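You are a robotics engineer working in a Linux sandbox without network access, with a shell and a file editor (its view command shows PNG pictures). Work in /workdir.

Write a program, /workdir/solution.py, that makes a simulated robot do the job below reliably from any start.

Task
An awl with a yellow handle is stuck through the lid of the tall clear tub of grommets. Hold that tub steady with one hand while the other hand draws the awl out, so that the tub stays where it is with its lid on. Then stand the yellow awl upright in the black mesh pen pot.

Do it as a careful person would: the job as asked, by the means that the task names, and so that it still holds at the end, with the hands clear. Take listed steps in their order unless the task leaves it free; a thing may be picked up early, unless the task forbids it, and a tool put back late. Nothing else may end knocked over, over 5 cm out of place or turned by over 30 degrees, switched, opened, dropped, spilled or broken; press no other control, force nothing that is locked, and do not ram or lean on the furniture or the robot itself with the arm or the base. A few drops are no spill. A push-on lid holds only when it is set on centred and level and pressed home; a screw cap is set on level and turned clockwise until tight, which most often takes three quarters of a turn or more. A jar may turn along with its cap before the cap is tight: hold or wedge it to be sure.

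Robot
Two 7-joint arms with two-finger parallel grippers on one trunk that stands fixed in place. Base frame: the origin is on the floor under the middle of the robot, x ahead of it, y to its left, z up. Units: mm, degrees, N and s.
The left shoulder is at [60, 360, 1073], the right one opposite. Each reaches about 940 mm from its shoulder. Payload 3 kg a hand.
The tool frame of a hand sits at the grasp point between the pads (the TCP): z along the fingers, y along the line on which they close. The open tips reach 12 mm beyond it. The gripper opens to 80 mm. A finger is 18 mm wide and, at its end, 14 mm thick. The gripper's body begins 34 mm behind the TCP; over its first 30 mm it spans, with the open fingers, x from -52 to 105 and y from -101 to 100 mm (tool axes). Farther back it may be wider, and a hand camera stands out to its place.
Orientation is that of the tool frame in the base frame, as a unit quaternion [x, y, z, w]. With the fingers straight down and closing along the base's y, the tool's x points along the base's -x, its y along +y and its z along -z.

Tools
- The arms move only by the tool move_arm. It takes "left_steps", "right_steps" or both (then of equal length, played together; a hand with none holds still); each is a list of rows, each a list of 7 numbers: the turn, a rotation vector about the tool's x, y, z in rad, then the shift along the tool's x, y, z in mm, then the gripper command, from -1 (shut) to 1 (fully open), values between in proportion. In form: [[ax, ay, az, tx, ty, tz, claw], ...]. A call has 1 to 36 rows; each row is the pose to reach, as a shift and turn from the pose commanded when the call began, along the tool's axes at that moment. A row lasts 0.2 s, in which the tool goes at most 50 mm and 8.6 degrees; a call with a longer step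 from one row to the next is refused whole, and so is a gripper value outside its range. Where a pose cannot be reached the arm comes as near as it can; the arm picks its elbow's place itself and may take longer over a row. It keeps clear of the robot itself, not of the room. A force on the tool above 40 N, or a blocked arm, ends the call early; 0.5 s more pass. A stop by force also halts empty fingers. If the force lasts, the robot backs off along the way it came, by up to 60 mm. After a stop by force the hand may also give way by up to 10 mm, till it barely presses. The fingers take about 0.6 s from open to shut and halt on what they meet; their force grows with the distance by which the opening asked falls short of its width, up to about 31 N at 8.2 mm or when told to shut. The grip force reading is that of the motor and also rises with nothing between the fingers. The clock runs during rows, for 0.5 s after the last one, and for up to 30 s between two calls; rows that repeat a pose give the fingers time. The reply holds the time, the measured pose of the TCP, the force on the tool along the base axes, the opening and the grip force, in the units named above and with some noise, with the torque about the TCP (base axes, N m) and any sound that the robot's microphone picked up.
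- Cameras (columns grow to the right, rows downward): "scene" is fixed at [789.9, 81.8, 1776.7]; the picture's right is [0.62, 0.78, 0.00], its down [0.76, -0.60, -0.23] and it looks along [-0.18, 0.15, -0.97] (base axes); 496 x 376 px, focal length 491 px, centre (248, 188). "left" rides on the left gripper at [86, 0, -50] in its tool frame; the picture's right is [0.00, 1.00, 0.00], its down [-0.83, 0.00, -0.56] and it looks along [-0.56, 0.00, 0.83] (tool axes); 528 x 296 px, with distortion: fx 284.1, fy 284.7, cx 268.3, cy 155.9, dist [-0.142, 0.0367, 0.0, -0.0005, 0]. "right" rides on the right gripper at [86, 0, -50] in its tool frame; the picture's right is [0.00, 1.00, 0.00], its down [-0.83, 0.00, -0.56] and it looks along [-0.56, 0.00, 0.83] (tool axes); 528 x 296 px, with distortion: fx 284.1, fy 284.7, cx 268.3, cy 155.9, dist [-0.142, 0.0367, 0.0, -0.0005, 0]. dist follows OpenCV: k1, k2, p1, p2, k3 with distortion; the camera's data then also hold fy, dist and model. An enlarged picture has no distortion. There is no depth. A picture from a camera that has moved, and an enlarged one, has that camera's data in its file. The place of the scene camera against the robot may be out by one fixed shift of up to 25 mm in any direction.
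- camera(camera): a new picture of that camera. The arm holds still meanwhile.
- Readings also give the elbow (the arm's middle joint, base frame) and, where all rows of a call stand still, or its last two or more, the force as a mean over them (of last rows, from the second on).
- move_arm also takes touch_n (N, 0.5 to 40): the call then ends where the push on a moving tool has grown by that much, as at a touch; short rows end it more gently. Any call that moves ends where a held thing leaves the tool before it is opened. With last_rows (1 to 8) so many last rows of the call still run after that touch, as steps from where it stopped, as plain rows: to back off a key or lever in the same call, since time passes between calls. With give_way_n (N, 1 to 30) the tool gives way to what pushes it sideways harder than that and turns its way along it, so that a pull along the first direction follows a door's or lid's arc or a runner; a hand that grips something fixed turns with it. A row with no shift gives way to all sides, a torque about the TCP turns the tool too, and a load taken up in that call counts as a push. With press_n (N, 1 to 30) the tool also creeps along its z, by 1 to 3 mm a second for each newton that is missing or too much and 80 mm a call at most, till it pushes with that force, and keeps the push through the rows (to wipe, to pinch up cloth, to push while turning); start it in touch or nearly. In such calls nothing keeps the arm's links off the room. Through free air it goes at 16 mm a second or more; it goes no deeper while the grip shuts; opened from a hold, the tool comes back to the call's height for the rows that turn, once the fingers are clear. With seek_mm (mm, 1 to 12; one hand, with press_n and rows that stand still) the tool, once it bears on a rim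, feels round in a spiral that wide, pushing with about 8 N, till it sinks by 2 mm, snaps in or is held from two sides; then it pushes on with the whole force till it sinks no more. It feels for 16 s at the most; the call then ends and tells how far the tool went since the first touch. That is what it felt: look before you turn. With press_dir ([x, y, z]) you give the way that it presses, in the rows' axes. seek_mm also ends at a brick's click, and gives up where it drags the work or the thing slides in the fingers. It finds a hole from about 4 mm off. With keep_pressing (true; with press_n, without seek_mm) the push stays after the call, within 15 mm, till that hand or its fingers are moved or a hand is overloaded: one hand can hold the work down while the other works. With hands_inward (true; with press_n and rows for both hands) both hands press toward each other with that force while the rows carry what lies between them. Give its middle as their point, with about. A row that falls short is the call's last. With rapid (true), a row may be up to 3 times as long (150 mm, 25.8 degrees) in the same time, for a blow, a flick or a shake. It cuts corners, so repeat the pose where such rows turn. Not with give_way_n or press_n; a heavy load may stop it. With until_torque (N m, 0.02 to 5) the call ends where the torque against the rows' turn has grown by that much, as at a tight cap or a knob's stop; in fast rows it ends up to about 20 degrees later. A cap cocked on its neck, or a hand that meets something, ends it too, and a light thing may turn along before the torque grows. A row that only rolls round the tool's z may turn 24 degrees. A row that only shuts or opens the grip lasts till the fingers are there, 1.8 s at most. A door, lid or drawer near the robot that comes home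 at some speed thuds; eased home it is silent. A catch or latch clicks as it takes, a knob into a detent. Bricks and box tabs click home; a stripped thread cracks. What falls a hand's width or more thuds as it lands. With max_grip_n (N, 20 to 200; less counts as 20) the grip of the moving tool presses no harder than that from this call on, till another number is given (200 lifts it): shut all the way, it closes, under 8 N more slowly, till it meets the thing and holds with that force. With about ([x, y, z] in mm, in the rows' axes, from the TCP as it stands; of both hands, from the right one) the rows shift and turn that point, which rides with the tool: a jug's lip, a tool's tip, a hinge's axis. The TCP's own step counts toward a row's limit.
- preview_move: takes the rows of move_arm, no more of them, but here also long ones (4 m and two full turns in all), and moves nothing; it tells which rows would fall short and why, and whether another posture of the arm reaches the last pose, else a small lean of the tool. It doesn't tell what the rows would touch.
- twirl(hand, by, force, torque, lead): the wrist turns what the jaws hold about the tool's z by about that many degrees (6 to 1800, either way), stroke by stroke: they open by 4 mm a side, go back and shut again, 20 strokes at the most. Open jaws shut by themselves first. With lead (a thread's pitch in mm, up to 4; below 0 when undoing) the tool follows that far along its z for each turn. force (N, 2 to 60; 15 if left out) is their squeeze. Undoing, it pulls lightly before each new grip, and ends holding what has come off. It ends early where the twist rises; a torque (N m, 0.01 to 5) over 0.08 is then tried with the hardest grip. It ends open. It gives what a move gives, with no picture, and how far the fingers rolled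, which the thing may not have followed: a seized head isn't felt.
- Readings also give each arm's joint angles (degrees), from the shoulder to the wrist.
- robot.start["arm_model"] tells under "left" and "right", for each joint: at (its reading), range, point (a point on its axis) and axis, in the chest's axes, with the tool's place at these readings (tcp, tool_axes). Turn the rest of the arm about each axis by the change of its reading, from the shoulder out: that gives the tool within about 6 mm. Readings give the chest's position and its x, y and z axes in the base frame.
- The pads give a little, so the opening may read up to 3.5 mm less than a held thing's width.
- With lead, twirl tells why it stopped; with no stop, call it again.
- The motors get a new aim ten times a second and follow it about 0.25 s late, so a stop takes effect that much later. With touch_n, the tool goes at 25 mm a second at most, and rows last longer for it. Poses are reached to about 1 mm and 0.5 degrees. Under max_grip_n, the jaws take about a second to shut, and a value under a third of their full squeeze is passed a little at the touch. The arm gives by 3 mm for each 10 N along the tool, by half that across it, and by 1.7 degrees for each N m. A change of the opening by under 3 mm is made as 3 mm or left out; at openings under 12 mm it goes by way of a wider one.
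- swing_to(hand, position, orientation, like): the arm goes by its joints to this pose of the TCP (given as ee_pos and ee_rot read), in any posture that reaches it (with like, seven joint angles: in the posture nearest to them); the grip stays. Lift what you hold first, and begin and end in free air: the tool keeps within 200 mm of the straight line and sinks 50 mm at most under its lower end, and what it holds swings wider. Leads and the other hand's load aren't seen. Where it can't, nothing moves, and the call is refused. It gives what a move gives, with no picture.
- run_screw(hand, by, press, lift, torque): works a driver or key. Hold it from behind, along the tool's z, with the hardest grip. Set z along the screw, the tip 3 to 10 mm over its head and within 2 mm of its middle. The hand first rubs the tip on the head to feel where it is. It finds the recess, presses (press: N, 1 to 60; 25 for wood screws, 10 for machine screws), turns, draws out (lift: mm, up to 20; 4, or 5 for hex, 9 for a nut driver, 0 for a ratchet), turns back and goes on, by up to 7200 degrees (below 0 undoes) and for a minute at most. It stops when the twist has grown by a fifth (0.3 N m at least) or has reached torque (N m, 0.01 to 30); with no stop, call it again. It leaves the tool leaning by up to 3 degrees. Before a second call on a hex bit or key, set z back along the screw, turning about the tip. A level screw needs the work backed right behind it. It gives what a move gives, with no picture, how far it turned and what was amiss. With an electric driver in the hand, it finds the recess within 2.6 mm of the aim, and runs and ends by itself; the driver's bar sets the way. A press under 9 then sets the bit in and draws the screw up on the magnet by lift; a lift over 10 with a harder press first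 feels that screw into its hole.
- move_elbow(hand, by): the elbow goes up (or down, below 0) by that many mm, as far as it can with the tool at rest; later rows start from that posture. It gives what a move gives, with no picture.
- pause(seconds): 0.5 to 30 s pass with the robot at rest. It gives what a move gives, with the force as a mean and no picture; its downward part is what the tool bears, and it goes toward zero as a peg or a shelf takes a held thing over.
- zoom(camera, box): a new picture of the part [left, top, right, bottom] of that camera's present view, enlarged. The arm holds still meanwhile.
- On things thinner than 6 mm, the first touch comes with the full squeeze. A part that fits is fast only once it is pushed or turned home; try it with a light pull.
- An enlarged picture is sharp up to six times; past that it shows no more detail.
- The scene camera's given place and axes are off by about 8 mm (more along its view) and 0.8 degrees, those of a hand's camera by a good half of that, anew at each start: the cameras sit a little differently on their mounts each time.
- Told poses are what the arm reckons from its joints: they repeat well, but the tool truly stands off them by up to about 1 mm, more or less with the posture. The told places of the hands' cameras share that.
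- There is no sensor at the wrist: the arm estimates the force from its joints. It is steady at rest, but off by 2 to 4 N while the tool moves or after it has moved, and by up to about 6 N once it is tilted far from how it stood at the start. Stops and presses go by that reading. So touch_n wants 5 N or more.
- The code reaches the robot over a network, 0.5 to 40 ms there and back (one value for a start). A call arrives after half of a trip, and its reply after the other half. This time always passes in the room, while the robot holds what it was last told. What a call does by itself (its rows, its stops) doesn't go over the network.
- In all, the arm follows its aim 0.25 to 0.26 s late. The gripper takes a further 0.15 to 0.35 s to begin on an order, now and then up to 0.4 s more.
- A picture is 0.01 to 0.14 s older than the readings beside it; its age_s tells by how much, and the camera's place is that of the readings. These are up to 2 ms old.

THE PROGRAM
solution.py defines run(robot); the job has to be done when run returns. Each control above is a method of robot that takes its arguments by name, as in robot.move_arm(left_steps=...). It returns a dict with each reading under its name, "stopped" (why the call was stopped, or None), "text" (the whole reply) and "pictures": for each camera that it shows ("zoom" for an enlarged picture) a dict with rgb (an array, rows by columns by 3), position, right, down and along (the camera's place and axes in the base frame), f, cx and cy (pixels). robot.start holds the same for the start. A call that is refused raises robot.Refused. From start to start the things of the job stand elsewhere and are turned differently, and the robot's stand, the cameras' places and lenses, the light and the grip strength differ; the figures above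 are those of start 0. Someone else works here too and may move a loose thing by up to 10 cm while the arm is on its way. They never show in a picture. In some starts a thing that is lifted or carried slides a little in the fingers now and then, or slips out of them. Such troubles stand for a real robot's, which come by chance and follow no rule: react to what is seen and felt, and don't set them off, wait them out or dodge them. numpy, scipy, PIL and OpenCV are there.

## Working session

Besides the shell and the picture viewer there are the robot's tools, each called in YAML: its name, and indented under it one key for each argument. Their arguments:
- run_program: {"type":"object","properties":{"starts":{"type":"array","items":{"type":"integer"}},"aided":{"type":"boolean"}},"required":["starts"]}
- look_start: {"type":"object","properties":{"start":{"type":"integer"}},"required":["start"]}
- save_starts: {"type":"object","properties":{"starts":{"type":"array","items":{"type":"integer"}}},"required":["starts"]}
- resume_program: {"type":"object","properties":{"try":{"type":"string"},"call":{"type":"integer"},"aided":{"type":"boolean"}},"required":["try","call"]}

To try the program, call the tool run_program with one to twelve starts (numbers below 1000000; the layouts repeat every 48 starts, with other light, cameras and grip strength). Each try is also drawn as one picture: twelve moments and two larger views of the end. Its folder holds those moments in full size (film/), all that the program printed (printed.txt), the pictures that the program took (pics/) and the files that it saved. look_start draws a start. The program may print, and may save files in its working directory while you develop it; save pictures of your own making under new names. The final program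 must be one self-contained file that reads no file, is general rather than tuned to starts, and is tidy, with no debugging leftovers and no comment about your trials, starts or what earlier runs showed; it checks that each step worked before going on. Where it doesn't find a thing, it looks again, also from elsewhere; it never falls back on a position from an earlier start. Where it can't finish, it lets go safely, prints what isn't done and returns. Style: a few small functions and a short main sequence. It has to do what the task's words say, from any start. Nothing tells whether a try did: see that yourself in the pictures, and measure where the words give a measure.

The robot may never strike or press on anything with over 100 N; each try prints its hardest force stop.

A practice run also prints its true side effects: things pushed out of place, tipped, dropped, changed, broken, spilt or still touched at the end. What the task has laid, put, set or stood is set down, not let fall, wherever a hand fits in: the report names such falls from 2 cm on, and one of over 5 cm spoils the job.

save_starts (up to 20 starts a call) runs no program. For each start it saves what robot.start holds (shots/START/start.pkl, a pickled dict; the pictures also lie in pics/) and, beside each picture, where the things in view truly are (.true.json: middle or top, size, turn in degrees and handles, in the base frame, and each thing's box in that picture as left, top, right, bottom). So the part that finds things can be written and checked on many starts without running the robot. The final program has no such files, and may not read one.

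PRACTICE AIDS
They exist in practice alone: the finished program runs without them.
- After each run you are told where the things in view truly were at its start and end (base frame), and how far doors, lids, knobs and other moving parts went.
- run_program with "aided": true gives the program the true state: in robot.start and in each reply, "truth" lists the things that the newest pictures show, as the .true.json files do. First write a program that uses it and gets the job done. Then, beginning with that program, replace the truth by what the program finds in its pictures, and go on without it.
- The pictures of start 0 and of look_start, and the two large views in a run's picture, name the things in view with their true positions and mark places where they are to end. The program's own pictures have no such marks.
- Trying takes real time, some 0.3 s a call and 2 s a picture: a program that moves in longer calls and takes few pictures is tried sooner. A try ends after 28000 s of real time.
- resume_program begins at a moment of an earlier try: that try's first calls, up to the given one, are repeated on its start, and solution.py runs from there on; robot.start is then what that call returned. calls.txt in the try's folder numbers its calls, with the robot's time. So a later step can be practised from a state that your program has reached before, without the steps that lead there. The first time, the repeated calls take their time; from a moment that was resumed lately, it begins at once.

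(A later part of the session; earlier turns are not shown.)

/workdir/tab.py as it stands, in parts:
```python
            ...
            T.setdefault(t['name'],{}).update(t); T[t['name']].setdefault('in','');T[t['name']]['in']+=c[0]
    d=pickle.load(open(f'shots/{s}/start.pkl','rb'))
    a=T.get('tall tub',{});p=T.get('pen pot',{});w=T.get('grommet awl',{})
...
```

View /workdir/pics/m0.png

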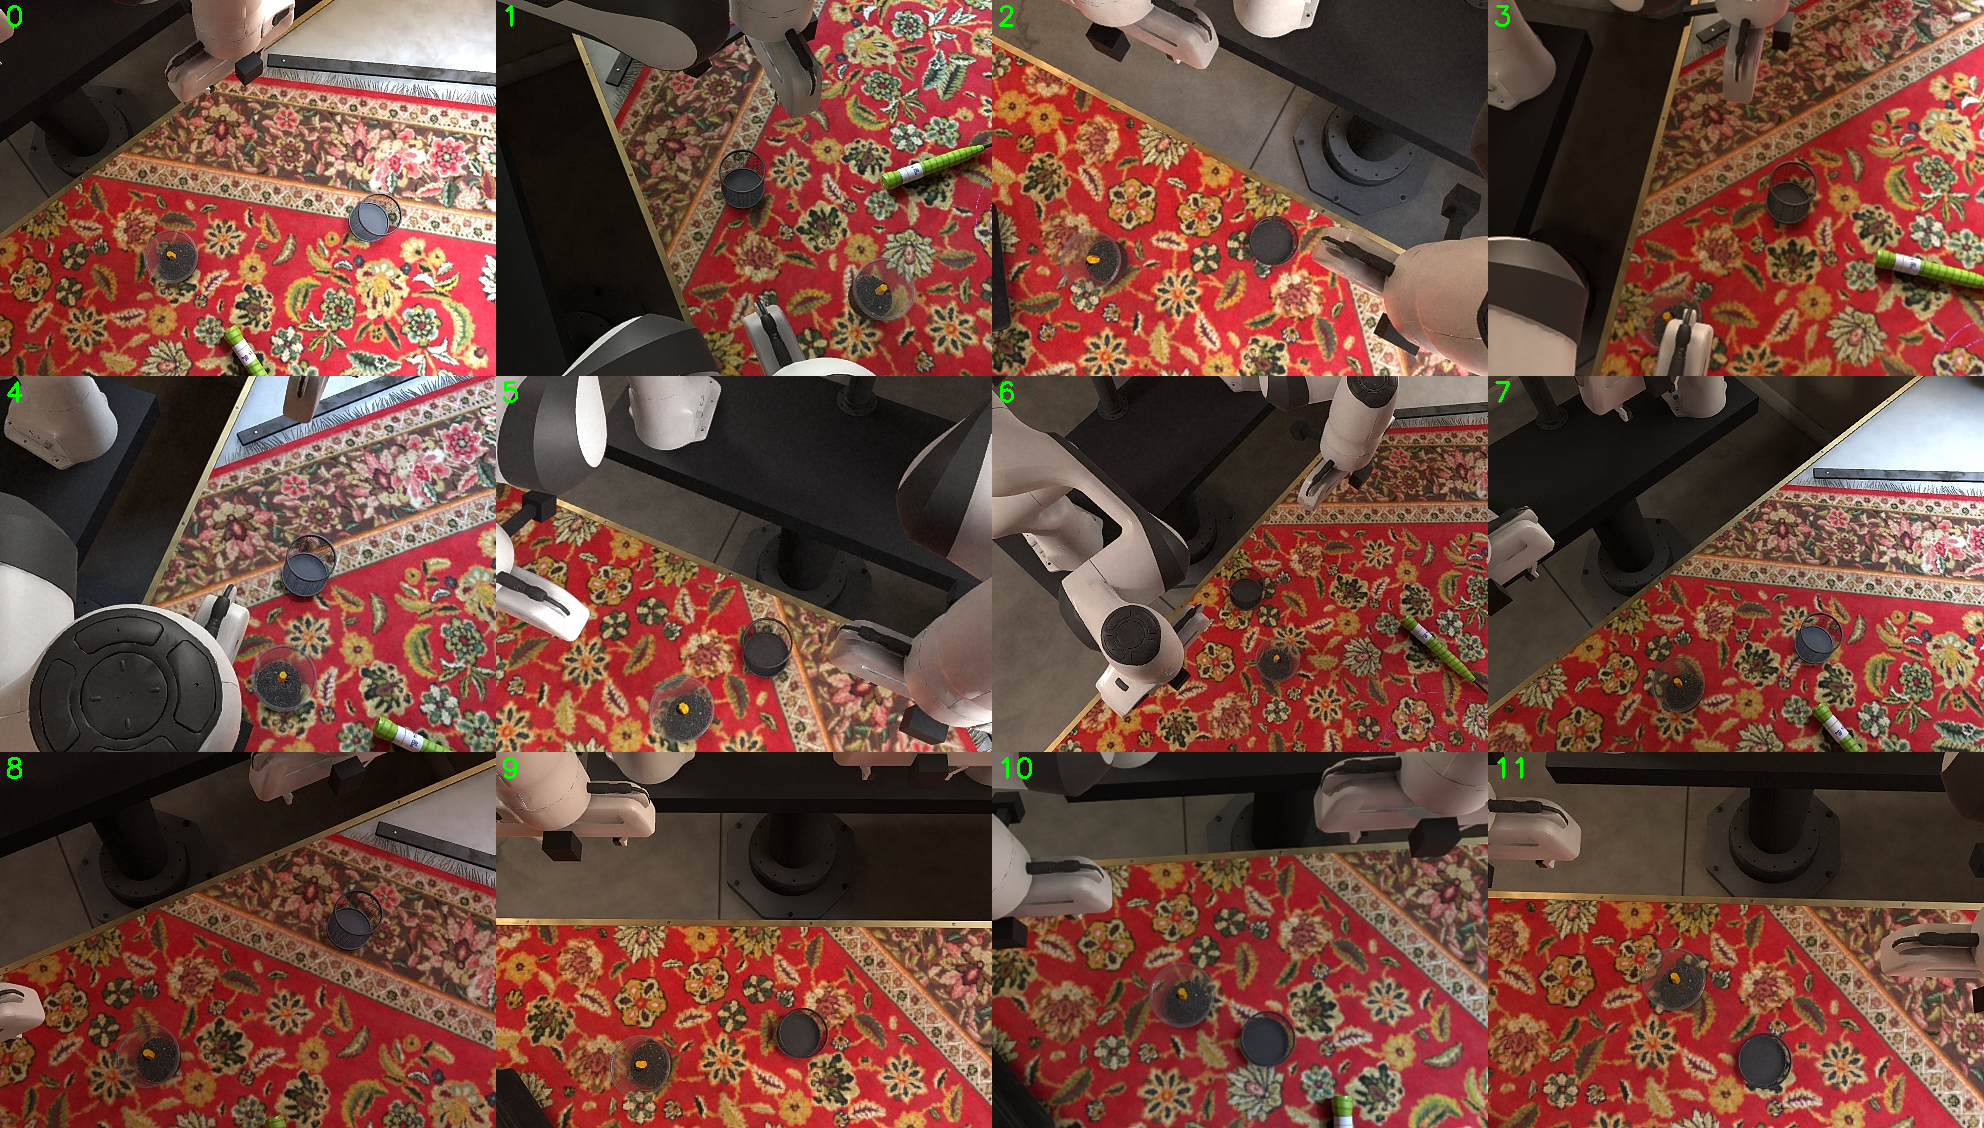

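View /workdir/pics/m1.png

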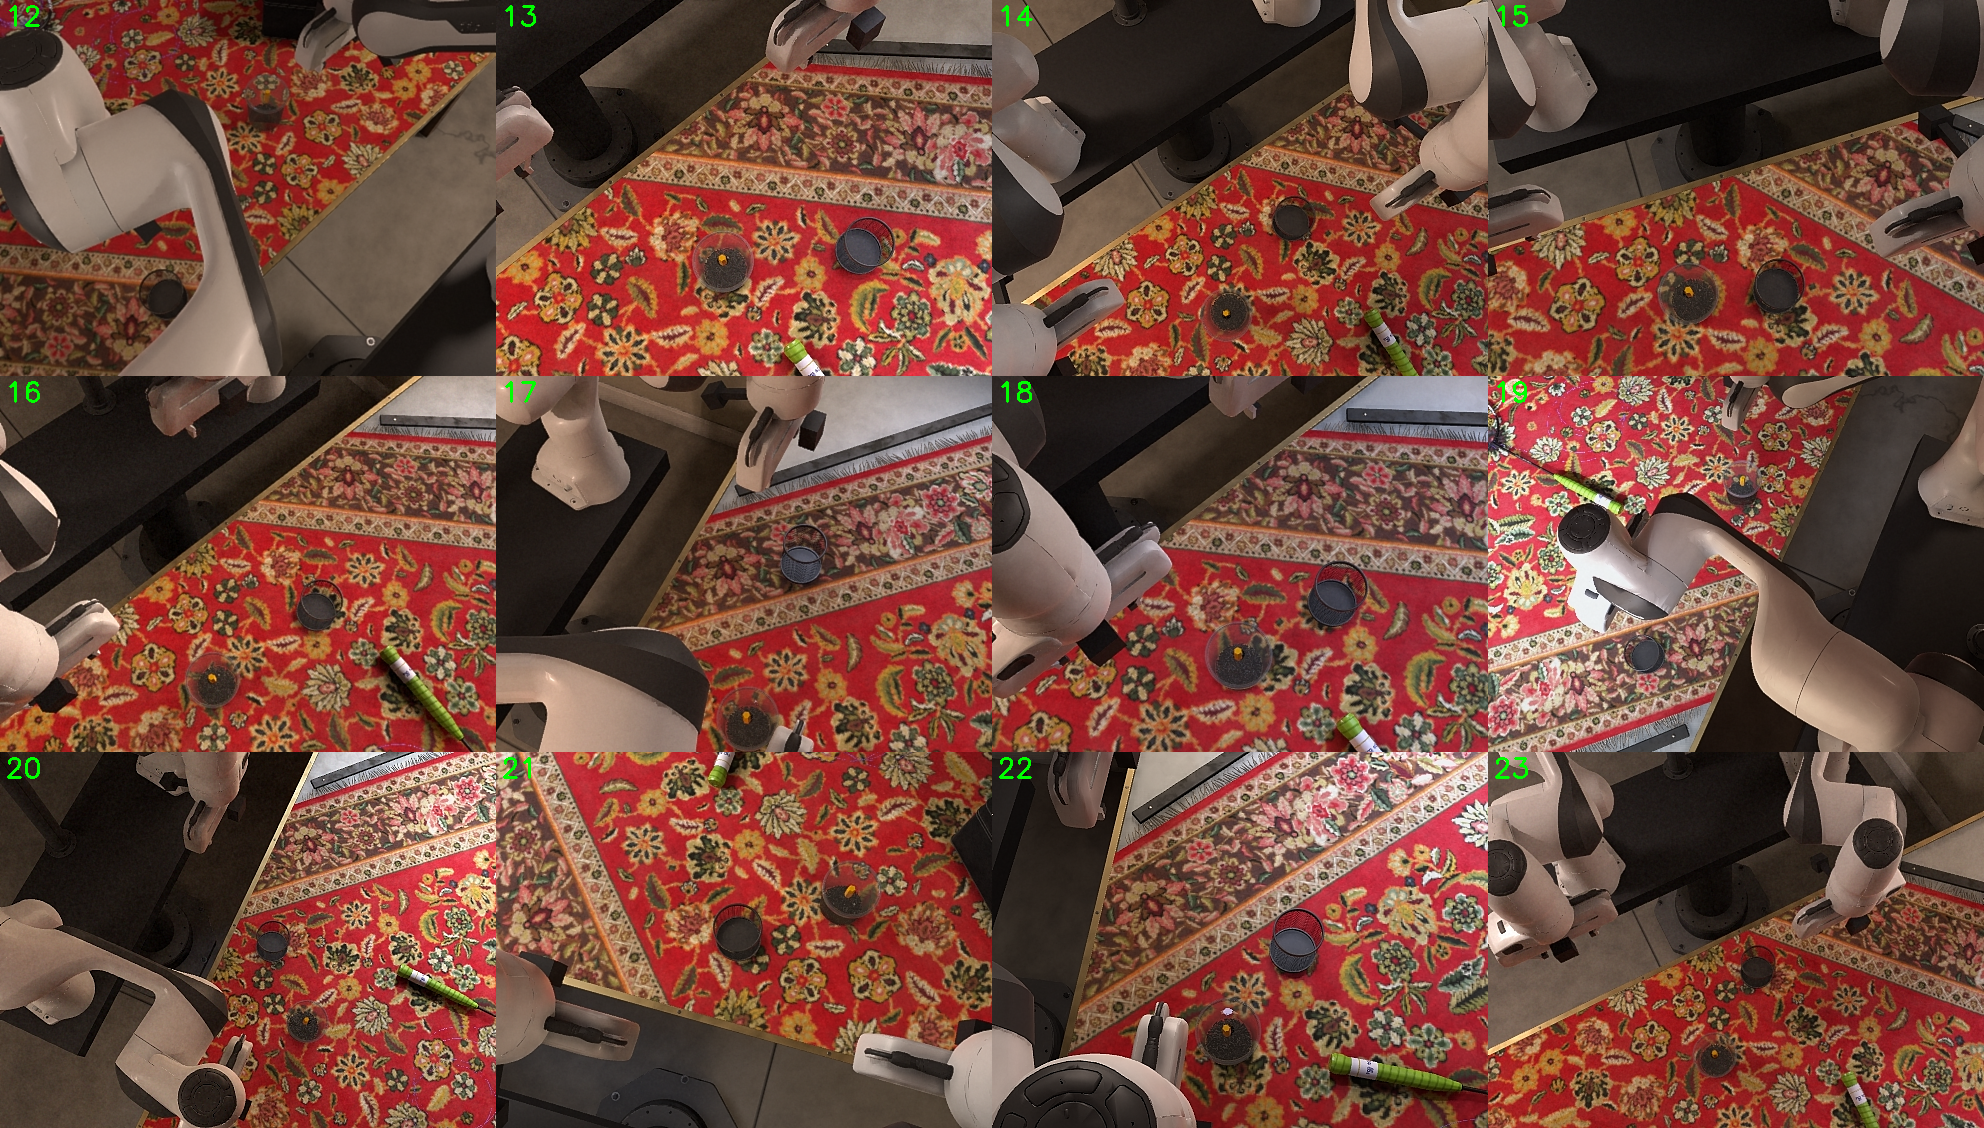

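```bash
cd /workdir; python3 - <<'E'
import cv2,numpy as np,json
ims=[]
for s in range(48):
    for c in ['left','right']:
        T={t['name']:t for t in json.load(open(f'shots/{s}/pics/000_{c}.true.json'))['things']}
        if 'tall tub' in T:
            l,t,r,b=T['tall tub']['box']
            if l>5 and t>10 and r<520 and b<280:
                im=cv2.imread(f'shots/{s}/pics/000_{c}.png')
                cx,cy=(l+r)//2,(t+b)//2
                p=cv2.getRectSubPix(im,(110,110),(cx,cy)); p=cv2.resize(p,(330,330),interpolation=cv2.INTER_CUBIC)
                cv2.putText(p,f'{s}{c[0]}',(5,25),0,0.9,(0,255,0),2); ims.append(p)
print(len(ims))
ims=ims[:20]
cv2.imwrite('pics/a.png',np.vstack([np.hstack(ims[i*5:i*5+5]) for i in range(4)]))
E
```

```text
Traceback (most recent call last):
  File "<stdin>", line 7, in <module>
KeyError: 'box'
```

View /workdir/pics/a.png

```text
The path /workdir/pics/a.png does not exist. Please provide a valid path.
```

```bash
cd /workdir; python3 - <<'E'
import cv2,numpy as np,json
ims=[]
for s in range(48):
    for c in ['left','right']:
        T={t['name']:t for t in json.load(open(f'shots/{s}/pics/000_{c}.true.json'))['things']}
        if 'tall tub' in T and 'box' in T['tall tub']:
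            l,t,r,b=T['tall tub']['box']
            if l>5 and t>10 and r<520 and b<280:
                im=cv2.imread(f'shots/{s}/pics/000_{c}.png')
                cx,cy=(l+r)//2,(t+b)//2
                p=cv2.getRectSubPix(im,(110,110),(cx,cy)); p=cv2.resize(p,(330,330),interpolation=cv2.INTER_CUBIC)
                cv2.putText(p,f'{s}{c[0]}',(5,25),0,0.9,(0,255,0),2); ims.append(p)
print(len(ims))
ims=ims[:15]
cv2.imwrite('pics/a.png',np.vstack([np.hstack(ims[i*5:i*5+5]) for i in range(3)]))
E
```

```text
62
```

View /workdir/pics/a.png

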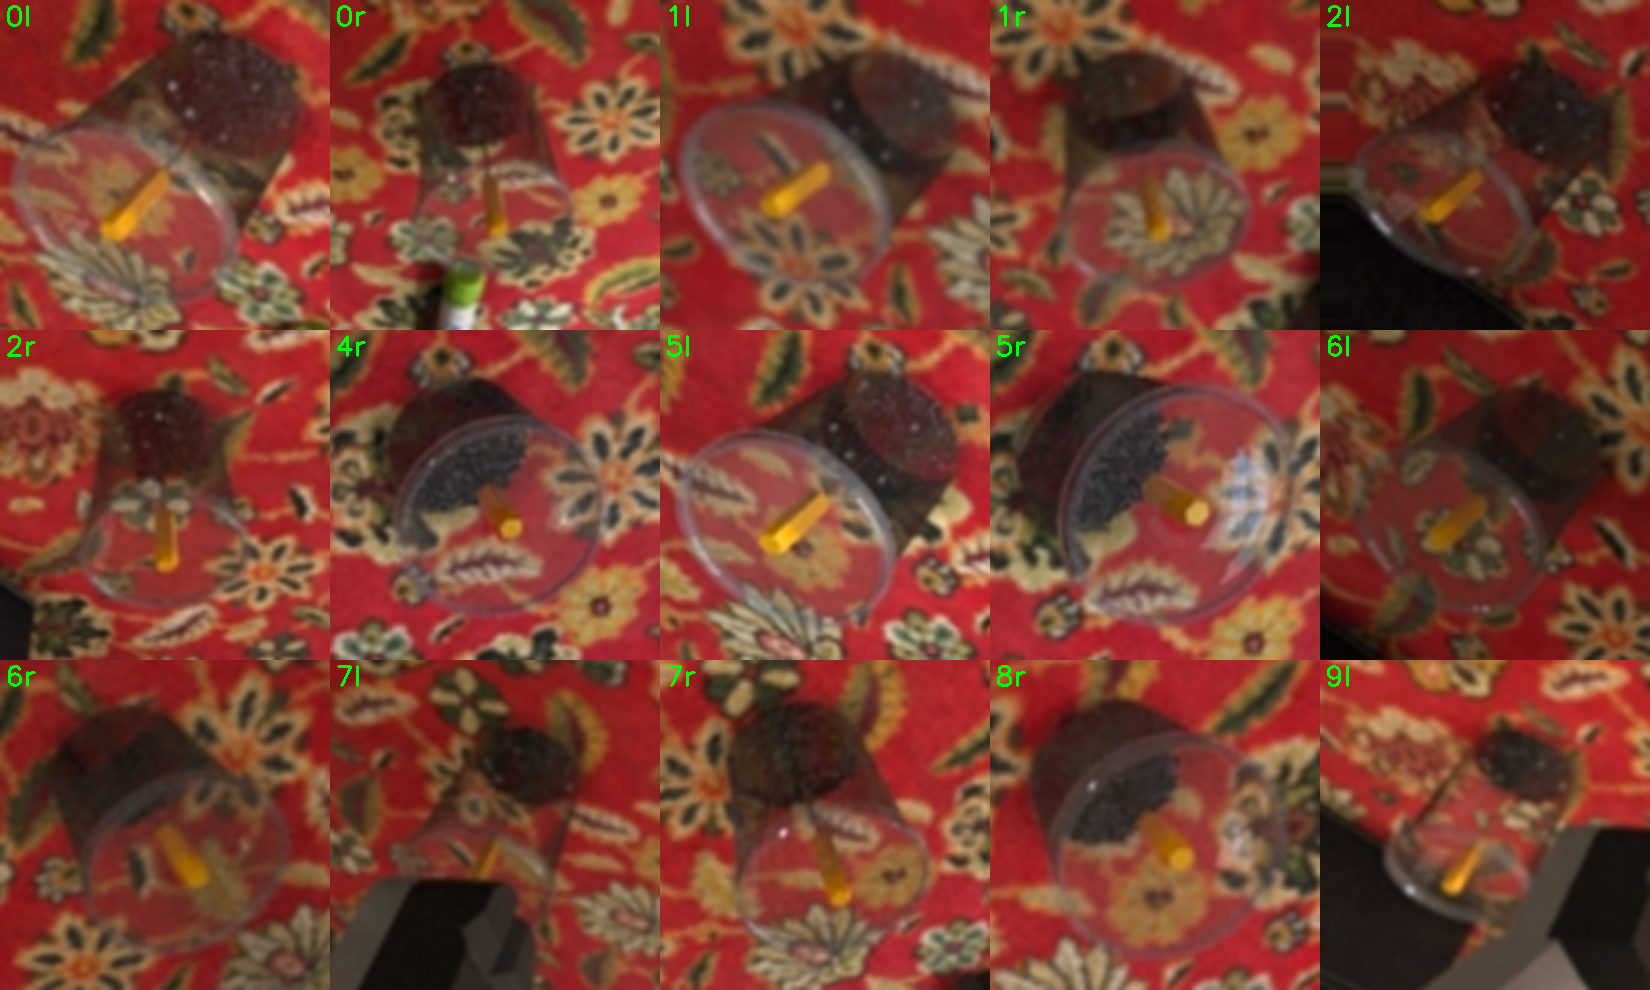

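```bash
mkdir -p /workdir/dev; cd /workdir; cat > dev/lib.py <<'E'
import numpy as np, cv2
from scipy.spatial.transform import Rotation as Rot

def frame(z, x):
    z=np.array(z,float); z/=np.linalg.norm(z)
    x=np.array(x,float); x-=z*(x@z); x/=np.linalg.norm(x)
    return Rot.from_matrix(np.c_[x,np.cross(z,x),z])

class Rig:
    def __init__(s, robot):
        s.r=robot; s.last=robot.start; s.claw={'left':1.0,'right':1.0}
    def pose(s,h):
        return np.array(s.last[h+'_ee_pos'],float), Rot.from_quat(s.last[h+'_ee_rot'])
    def rows(s,h,p,R,claw=None,step=40,deg=7.5,n=None):
        p0,R0=s.pose(h)
        d=R0.inv().apply(np.array(p,float)-p0); w=(R0.inv()*R).as_rotvec()
        n=n or max(1,int(np.ceil(max(np.linalg.norm(d)/step,np.degrees(np.linalg.norm(w))/deg))))
        c=s.claw[h] if claw is None else claw
        return [[*(w*k/n),*(d*k/n),c] for k in range(1,n+1)]
    def go(s,h,p,R,claw=None,step=40,deg=7.5,**kw):
        if claw is not None: s.claw[h]=claw
        while True:
            rows=s.rows(h,p,R,claw,step,deg)
            s.last=s.r.move_arm(**{h+'_steps':[[float(v) for v in r] for r in rows[:36]]},**kw)
            if len(rows)<=36 or s.last['stopped']: break
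        p1,R1=s.pose(h)
        print(h,'at',p1,'err',np.round(p1-p,1),round(np.degrees((R1.inv()*R).magnitude()),1),'F',s.last[h+'_contact_force'],'gap',s.last[h+'_finger_gap'],'stop',s.last['stopped'],'q',s.last[h+'_joint angles'])
        return s.last
    def preview(s,h,p,R):
        return s.r.preview_move(**{h+'_steps':[[float(v) for v in r] for r in s.rows(h,p,R)[:36]]})['text']
def truth(rep,name):
    t=rep['truth']
    if isinstance(t,dict): t=t.get('things',t)
    for x in t:
        if x['name']==name: return x
E
cat > dev/e1.py <<'E'
def run(robot):
    g=Rig(robot)
    print(robot.start['truth'])
    tub=np.array(truth(robot.start,'tall tub')['centre']); pot=np.array(truth(robot.start,'pen pot')['centre'])
    down=frame([0,0,-1],[-1,0,0])
    g.go('left',[450,420,1100],down)
    # right hand: side view of tub
    R=frame([0.3,0.6,-0.55],[0,0,1])
    top=tub+[0,0,55]
    r=g.go('right',tub+[-90,-150,200],R)
    print(r['text']); print(r.keys(), r.get('pictures',{}).keys())
    robot.camera(camera='right')
    # camera level with the tub
    R=frame([0.4,0.9,-0.15],[0,0,1])
    r=g.go('right',tub+[-70,-150,80],R)
    robot.camera(camera='right')
    r=g.go('right',tub+[-70,-150,30],R)
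    robot.camera(camera='right')
    robot.zoom(camera='right',box=[150,0,378,200])
    r=g.go('right',tub+[-70,-200,200],R)
    r=g.go('right',[450,-350,1100],down)
    g.go('left',top+[0,0,90],down)
    robot.camera(camera='left')
    robot.zoom(camera='left',box=[190,80,350,220])
    robot.camera(camera='scene')
    g.go('left',pot+[0,0,140],down)
    robot.camera(camera='left')
    robot.zoom(camera='left',box=[170,60,370,240])
E
cat dev/lib.py dev/e1.py > solution.py
```

```text
(no output)
```

run_program:
  starts: [0]
  aided: true

```text
start 0: the program ran to its end; ended at 19 s after 17 calls; force stops 0; side effects: none; picture: runs/005_start0/film.png
truly, at the start (base frame, mm): tall tub middle [650.0, 28.0, 812.0], turned -90.0 degrees; grommet awl middle [649.0, 28.0, 819.0], turned -70.0 degrees; pen pot middle [829.0, 380.0, 809.0], turned -151.0 degrees; tall tub lid middle [650.0, 28.0, 863.0], turned -90.0 degrees
truly, at the end (base frame, mm): tall tub middle [650.0, 28.0, 812.0], turned -90.0 degrees; grommet awl middle [649.0, 28.0, 819.0], turned -70.0 degrees; pen pot middle [829.0, 380.0, 809.0], turned -151.0 degrees; tall tub lid middle [650.0, 28.0, 863.0], turned -90.0 degrees
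8.0]}, {'name': 'tall tub lid', 'centre': [650.0, 28.0, 863.0], 'size': [98.0, 98.0, 9.0], 'yaw': -90.0, 'tilt': 0, 'foot_top_z': [858.0, 867.0]}]
left at [ 449.6  419.4 1100.1] err [-0.4 -0.6  0.1] 0.3 F [0.2, -0.5, 0.6] gap 79.9 stop None q [-2.8, -28.6, -5.4, 142.8, -2.6, 65.7, -6.5]
right at [ 560.  -122.6 1012.4] err [ 0.  -0.6  0.4] 0.2 F [-2.5, -1.7, -0.5] gap 79.9 stop None q [31.7, -1.9, -9.3, 137.7, 86.9, 30.5, 64.5]
t: 5.2
left_ee_pos: [449.5, 419.4, 1100.2]
left_ee_rot: [0.001, 1.0, 0.0, 0.0]
left_contact_force: [0.1, -1.0, 0.2]
left_torque: [-0.08, 0.08, 0.13]
left_finger_gap: 79.9
left_gripper_force: 0.1
left_joint angles: [-2.8, -28.6, -5.3, 142.7, -2.8, 65.7, -6.3]
left_elbow: [-19.0, 364.1, 1390.0]
right_ee_pos: [560.0, -122.6, 1012.4]
right_ee_rot: [0.77, 0.474, 0.363, -0.226]
right_contact_force: [-2.5, -1.7, -0.5]
right_torque: [0.38, -0.11, -0.67]
right_finger_gap: 79.9
right_gripper_force: 0.0
right_joint angles: [31.7, -1.9, -9.3, 137.7, 86.9, 30.5, 64.5]
right_elbow: [126.9, -334.2, 1392.1]
right joints allow a turn about the tool's z of: [50.0, -270.0]
chest position: [-0.1, -0.1, 1073.0]
chest axes: [[1.0, 0.0, 0.0001], [0.0, 1.0, 0.0001], [-0.0001, -0.0001, 1.0]]
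dict_keys(['stopped', 'text', 't', 'left_ee_pos', 'left_ee_rot', 'left_contact_force', 'left_torque', 'left_finger_gap', 'left_gripper_force', 'left_joint angles', 'left_elbow', 'right_ee_pos', 'right_ee_rot', 'right_contact_force', 'right_torque', 'right_finger_gap', 'right_gripper_force', 'right_joint angles', 'right_elbow', "right joints allow a turn about the tool's z of", 'chest position', 'chest axes', 'truth', 'pictures']) dict_keys([])
right at [ 581.1 -122.3  892.3] err [ 1.1 -0.3  0.3] 0.5 F [-0.2, -3.2, 0.0] gap 79.9 stop None q [24.2, 24.2, -14.2, 134.9, 121.5, 74.3, 21.3]
right at [ 579.4 -122.1  841.8] err [-0.6 -0.1 -0.2] 0.3 F [0.8, -3.1, -1.1] gap 79.9 stop None q [22.8, 31.9, -12.7, 132.2, 123.7, 77.2, 17.9]
right at [ 579.7 -171.5 1012.4] err [-0.3  0.5  0.4] 0.2 F [0.2, -1.4, -1.9] gap 79.9 stop None q [20.6, 4.7, -16.2, 140.1, 109.5, 67.6, 34.0]
right at [ 449.8 -350.  1098.3] err [-0.2  0.  -1.7] 0.3 F [-0.7, 0.9, -1.0] gap 79.9 stop None q [15.1, -30.0, -12.2, 143.7, -6.7, 65.7, 7.1]
left at [651.   28.9 957.7] err [1.  0.9 0.7] 0.2 F [-1.2, -0.5, 0.5] gap 79.9 stop None q [18.1, 29.6, 13.1, 94.7, -7.8, 56.8, 33.9]
left at [827.7 380.3 948.2] err [-1.3  0.3 -0.8] 0.3 F [-1.3, 0.7, -1.0] gap 79.9 stop None q [-4.9, 49.2, 5.6, 62.3, -4.3, 68.9, 0.1]
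```

```bash
cd /workdir; ls runs/005_start0 runs/005_start0/*/; cat runs/005_start0/calls.txt; cat > dev/mos.py <<'E'
import sys,cv2,numpy as np,os
out=sys.argv[1]; cols=int(sys.argv[2]); W=int(sys.argv[3]); fs=sys.argv[4:]
ims=[cv2.imread(f) for f in fs]
H=max(int(round(i.shape[0]*W/i.shape[1])) for i in ims); H=min(H,int(W*0.8))
t=[]
for f,i in zip(fs,ims):
    k=min(W/i.shape[1],H/i.shape[0]); i=cv2.resize(i,None,fx=k,fy=k,interpolation=cv2.INTER_CUBIC if k>1 else cv2.INTER_AREA)[:H,:W]
    c=np.zeros((H,W,3),np.uint8); c[:i.shape[0],:i.shape[1]]=i
    p=f.split('/'); cv2.putText(c,(p[-3][-9:]+' ' if len(p)>2 else '')+p[-1][:-4],(4,16),0,0.5,(0,255,0),1); t.append(c)
while len(t)%cols: t.append(np.zeros((H,W,3),np.uint8))
cv2.imwrite(out,np.vstack([np.hstack(t[i:i+cols]) for i in range(0,len(t),cols)]))
E
python3 dev/mos.py pics/a.png 3 660 runs/005_start0/pics/0{0[1-9],1}*.png
```

```text
runs/005_start0:
calls.txt
film
film.png
pics
printed.txt
solution.py

runs/005_start0/film/:
00_0s.png
01_0s.png
02_5s.png
03_5s.png
04_5s.png
05_14s.png
06_14s.png
07_17s.png
08_17s.png
09_17s.png
10_19s.png
11_19s.png

runs/005_start0/pics/:
000_left.json
000_left.png
000_right.json
000_right.png
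000_scene.json
000_scene.png
004_right.json
004_right.png
006_right.json
006_right.png
008_right.json
008_right.png
009_zoom.json
009_zoom.png
014_left.json
014_left.png
015_zoom.json
015_zoom.png
016_scene.json
016_scene.png
018_left.json
018_left.png
019_zoom.json
019_zoom.png
1 1.3 s move_arm
2 5.2 s move_arm
3 5.2 s camera
4 6.9 s move_arm
5 6.9 s camera
6 8.0 s move_arm
7 8.0 s camera
8 8.1 s zoom
9 9.6 s move_arm
10 13.7 s move_arm
11 16.6 s move_arm
12 16.6 s camera
13 16.6 s zoom
14 16.6 s camera
15 19.1 s move_arm
16 19.1 s camera
17 19.1 s zoom
```

View /workdir/pics/a.png

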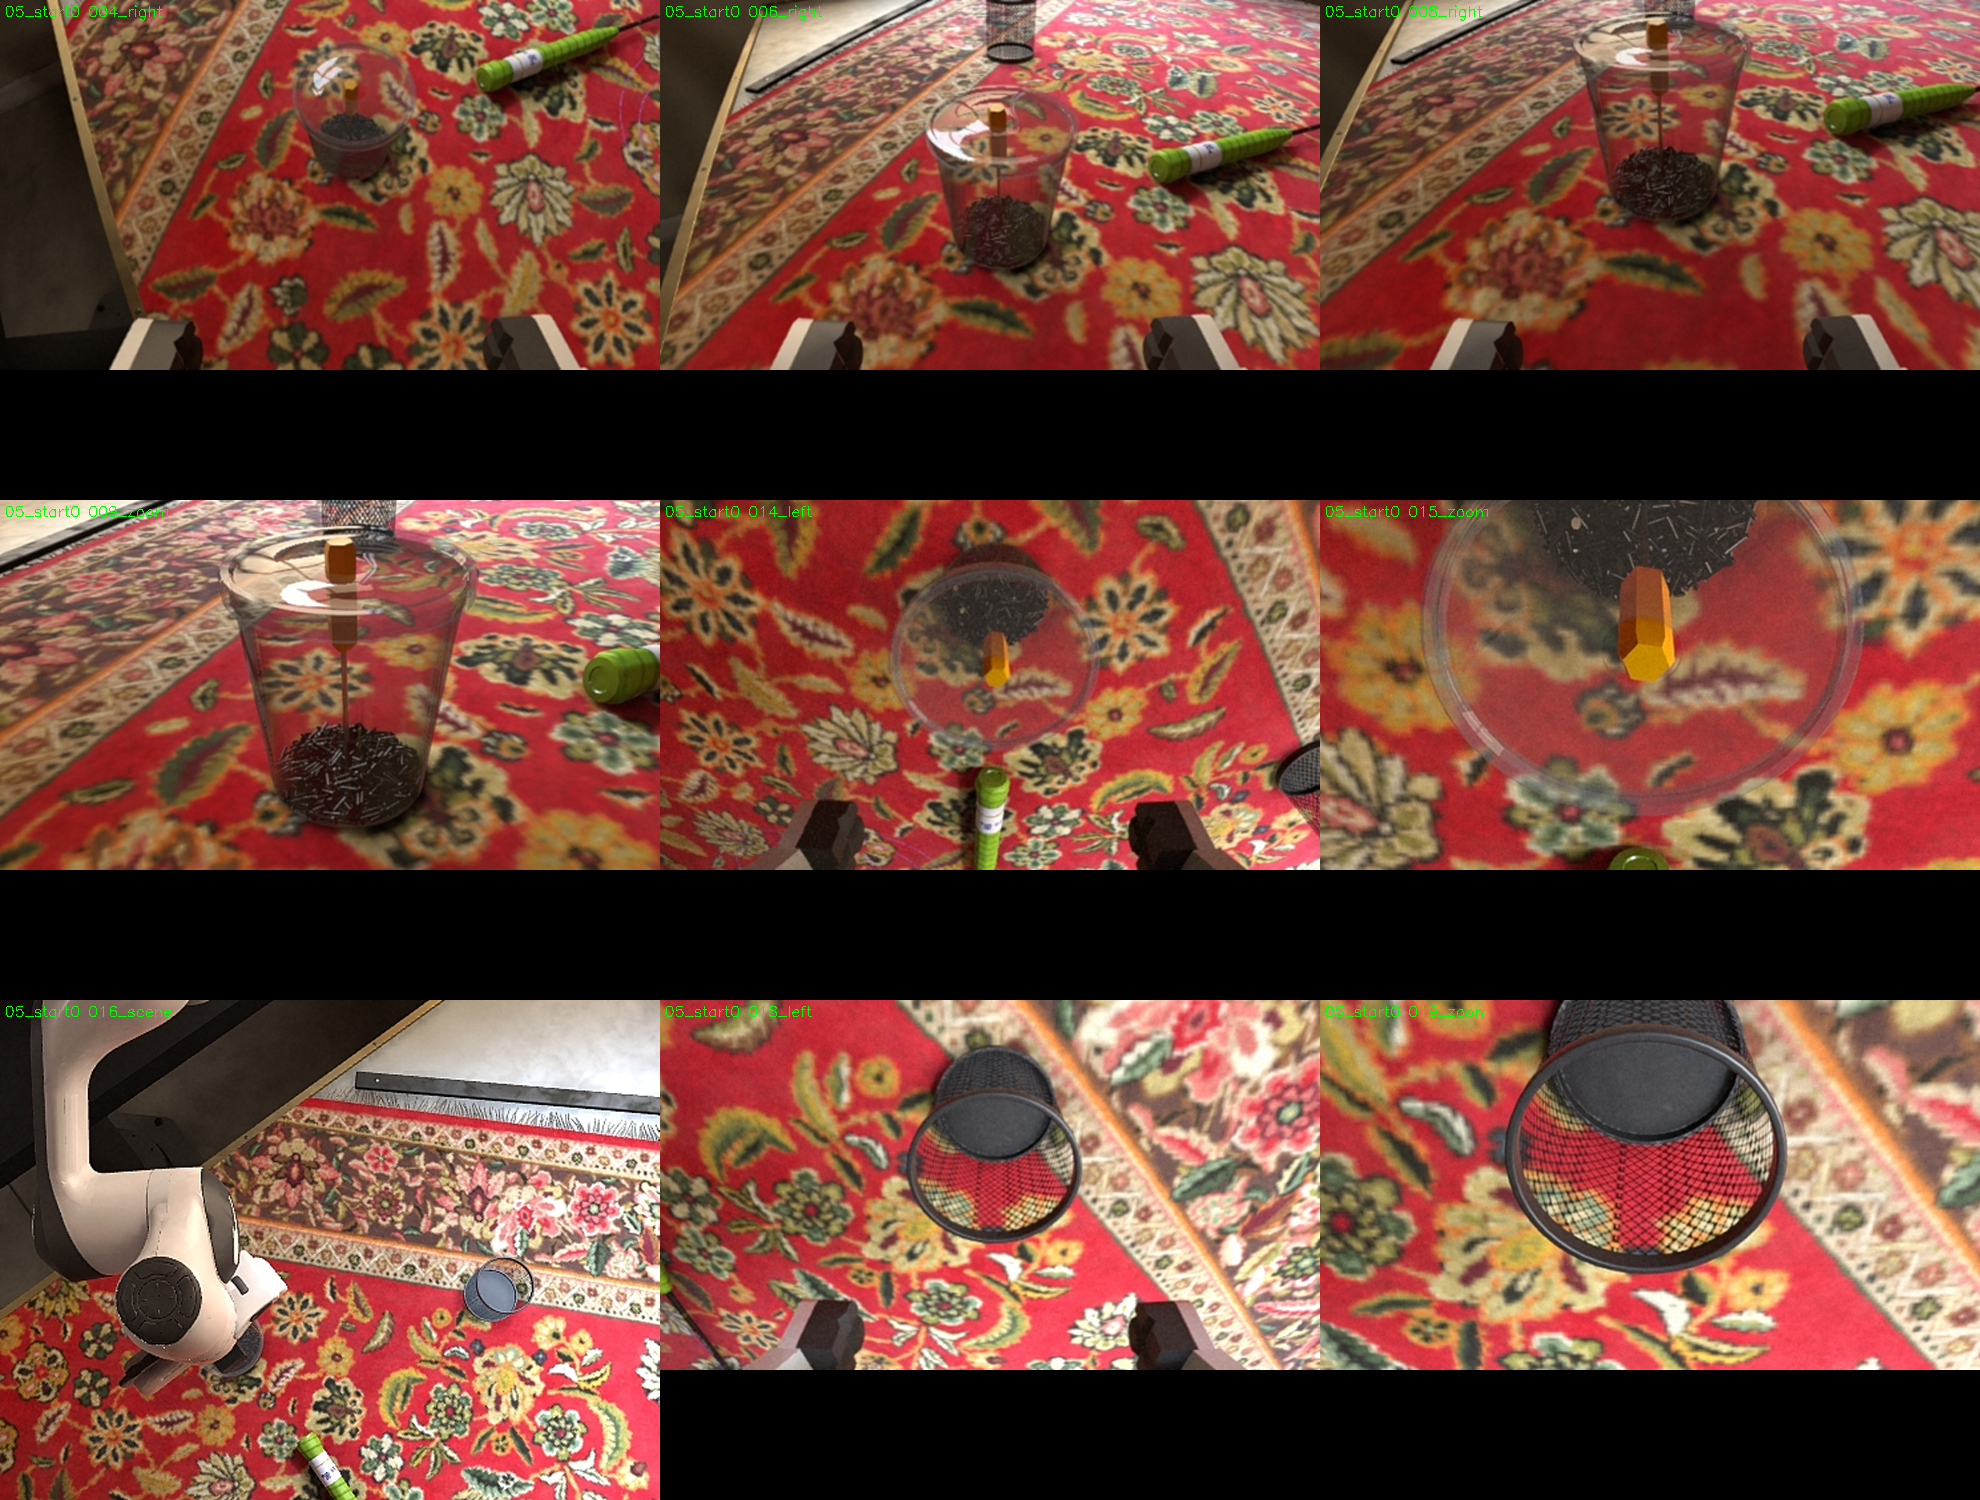

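View /workdir/runs/005_start0/film.png

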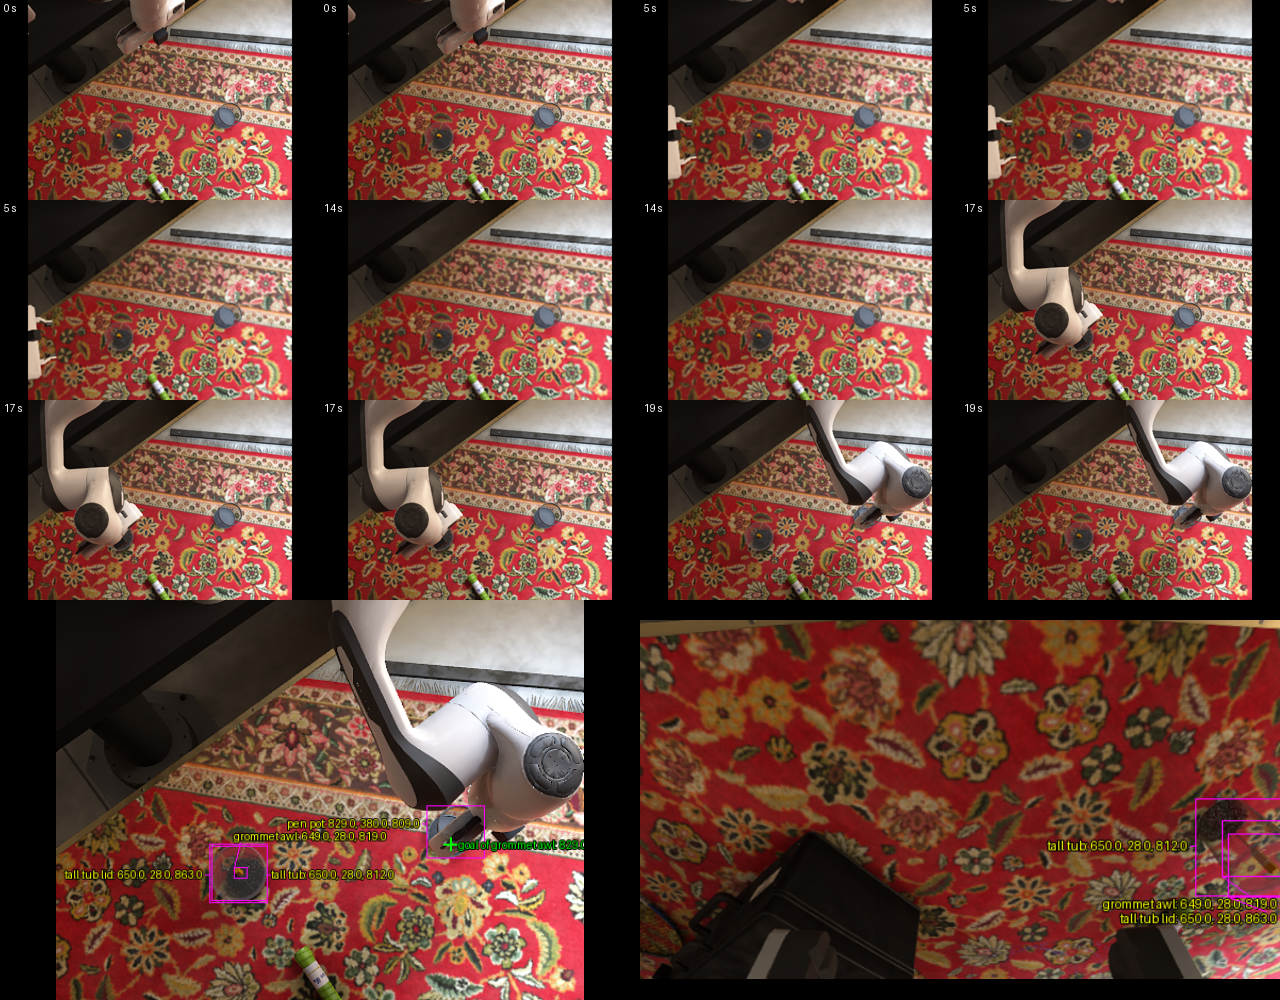

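```bash
cd /workdir; cat > dev/cam.py <<'E'
import json,cv2,numpy as np
def load(p):
    d=json.load(open(p+'.json'))
    for k in('position','right','down','along'): d[k]=np.array(d[k],float)
    d['rgb']=cv2.imread(p+'.png')[...,::-1].copy(); return d
def project(c,P):
    P=np.asarray(P,float)-c['position']; z=P@c['along']; x=P@c['right']/z; y=P@c['down']/z
    if 'dist' in c and c['dist'] is not None:
        k1,k2,p1,p2,k3=c['dist']; r=x*x+y*y; g=1+k1*r+k2*r*r+k3*r**3
        x,y=x*g+2*p1*x*y+p2*(r+2*x*x),y*g+p1*(r+2*y*y)+2*p2*x*y
    return np.stack([c['cx']+c['f']*x,c['cy']+c.get('fy',c['f'])*y],-1)
def circle(cx,cy,z,r,n=90):
    a=np.linspace(0,2*np.pi,n); return np.c_[cx+r*np.cos(a),cy+r*np.sin(a),np.full(n,z)]
E
cat runs/005_start0/pics/009_zoom.json; python3 - <<'E'
import sys; sys.path.insert(0,'/workdir/dev')
from cam import *
c=load('/workdir/runs/005_start0/pics/009_zoom'); print(c['rgb'].shape)
k=4
im=cv2.resize(c['rgb'][...,::-1],None,fx=k,fy=k,interpolation=cv2.INTER_CUBIC)
for z,r in[(867,49),(858,49),(760,33),(810,39.5),(875,5)]:
    for p in project(c,circle(650,28,z,r,60)): cv2.circle(im,(int(p[0]*k),int(p[1]*k)),2,(0,255,0),-1)
cv2.imwrite('/workdir/pics/a.png',im[:1150,600:1650])
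E
```

```text
{"position": [565.4, -155.7, 935.0], "right": [0.9123, -0.4094, -0.0041], "down": [-0.2825, -0.622, -0.7303], "along": [0.2964, 0.6675, -0.6831], "f": 397.2, "cx": 270.3, "cy": 232.8, "age_s": 0.099}(296, 528, 3)
```

View /workdir/pics/a.png

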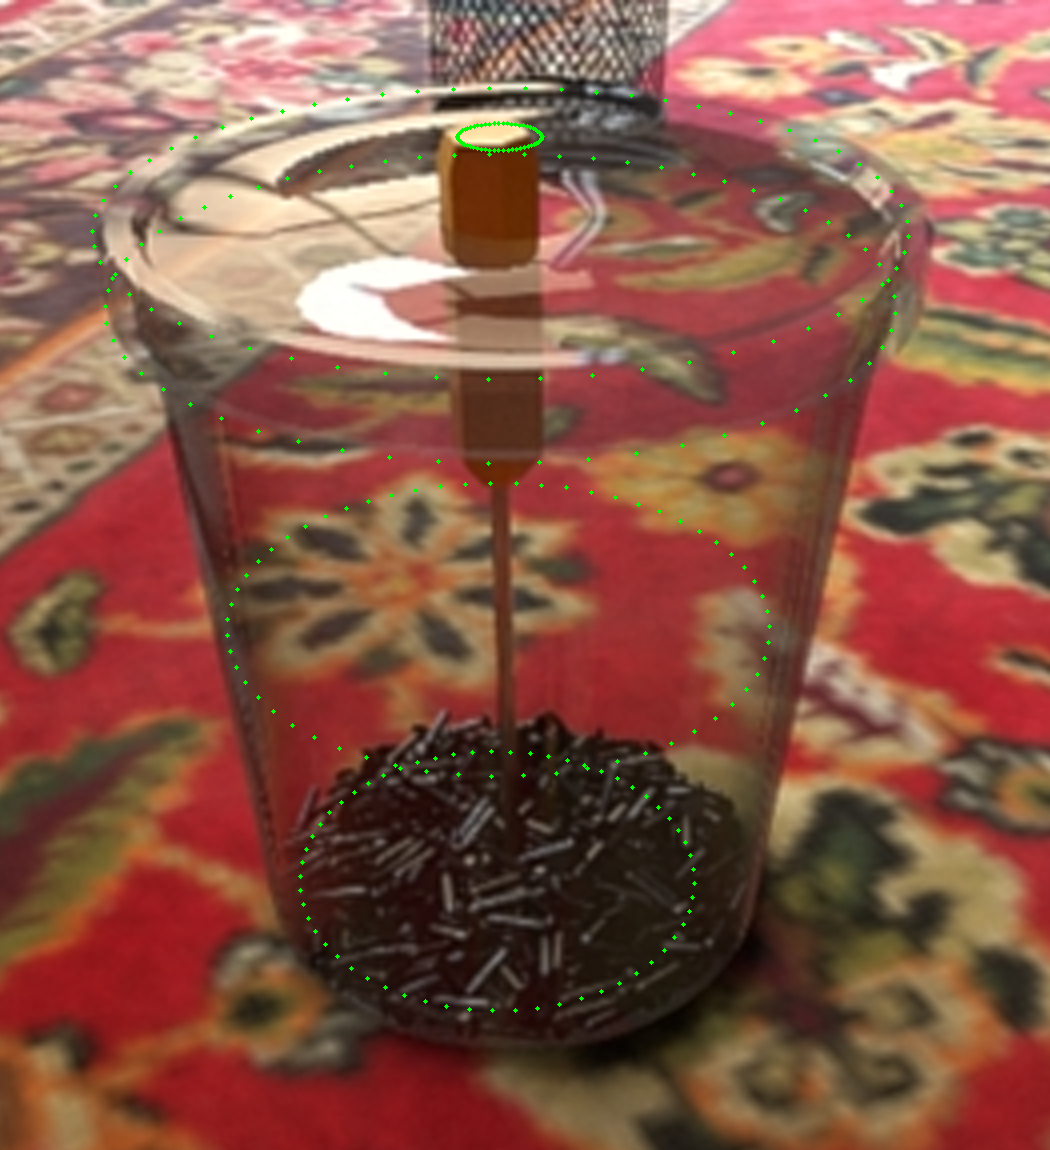

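```bash
cd /workdir; python3 - <<'E'
import sys,pickle,json; sys.path.insert(0,'/workdir/dev')
from cam import *
def top(c,z=760):
    xs=np.arange(1100,200,-2.5); ys=np.arange(700,-900,-2.5)
    X,Y=np.meshgrid(xs,ys,indexing='ij'); P=np.stack([X,Y,np.full_like(X,z)],-1)
    uv=project(c,P).astype(np.float32); d=(P-c['position']); zz=d@c['along']; bad=(zz<=0)|(np.hypot(d@c['right'],d@c['down'])>1.4*zz)
    uv[bad]=-10
    return cv2.remap(c['rgb'][...,::-1],uv[...,0],uv[...,1],cv2.INTER_LINEAR)
ims=[]
for s in [2,6,9,10,12,16,20,21,33]:
    d=pickle.load(open(f'shots/{s}/start.pkl','rb'))
    a=top(d['pictures']['right']); 
    for k in ['scene','left']:
        b=top(d['pictures'][k]); m=a.sum(2)==0; a[m]=b[m]
    for x in range(300,1100,100): cv2.line(a,(0,int((1100-x)/2.5)),(640,int((1100-x)/2.5)),(255,255,0),1); cv2.putText(a,str(x),(0,int((1100-x)/2.5)),0,0.4,(0,255,0))
    for y in range(-800,700,200): cv2.line(a,(int((700-y)/2.5),0),(int((700-y)/2.5),360),(255,255,0),1); cv2.putText(a,str(y),(int((700-y)/2.5),355),0,0.4,(0,255,0))
    cv2.putText(a,str(s),(30,25),0,0.9,(0,255,0),2); ims.append(a)
cv2.imwrite('pics/a.png',np.vstack([np.hstack(ims[i*3:i*3+3]) for i in range(3)]))
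E
```

```text
(no output)
```

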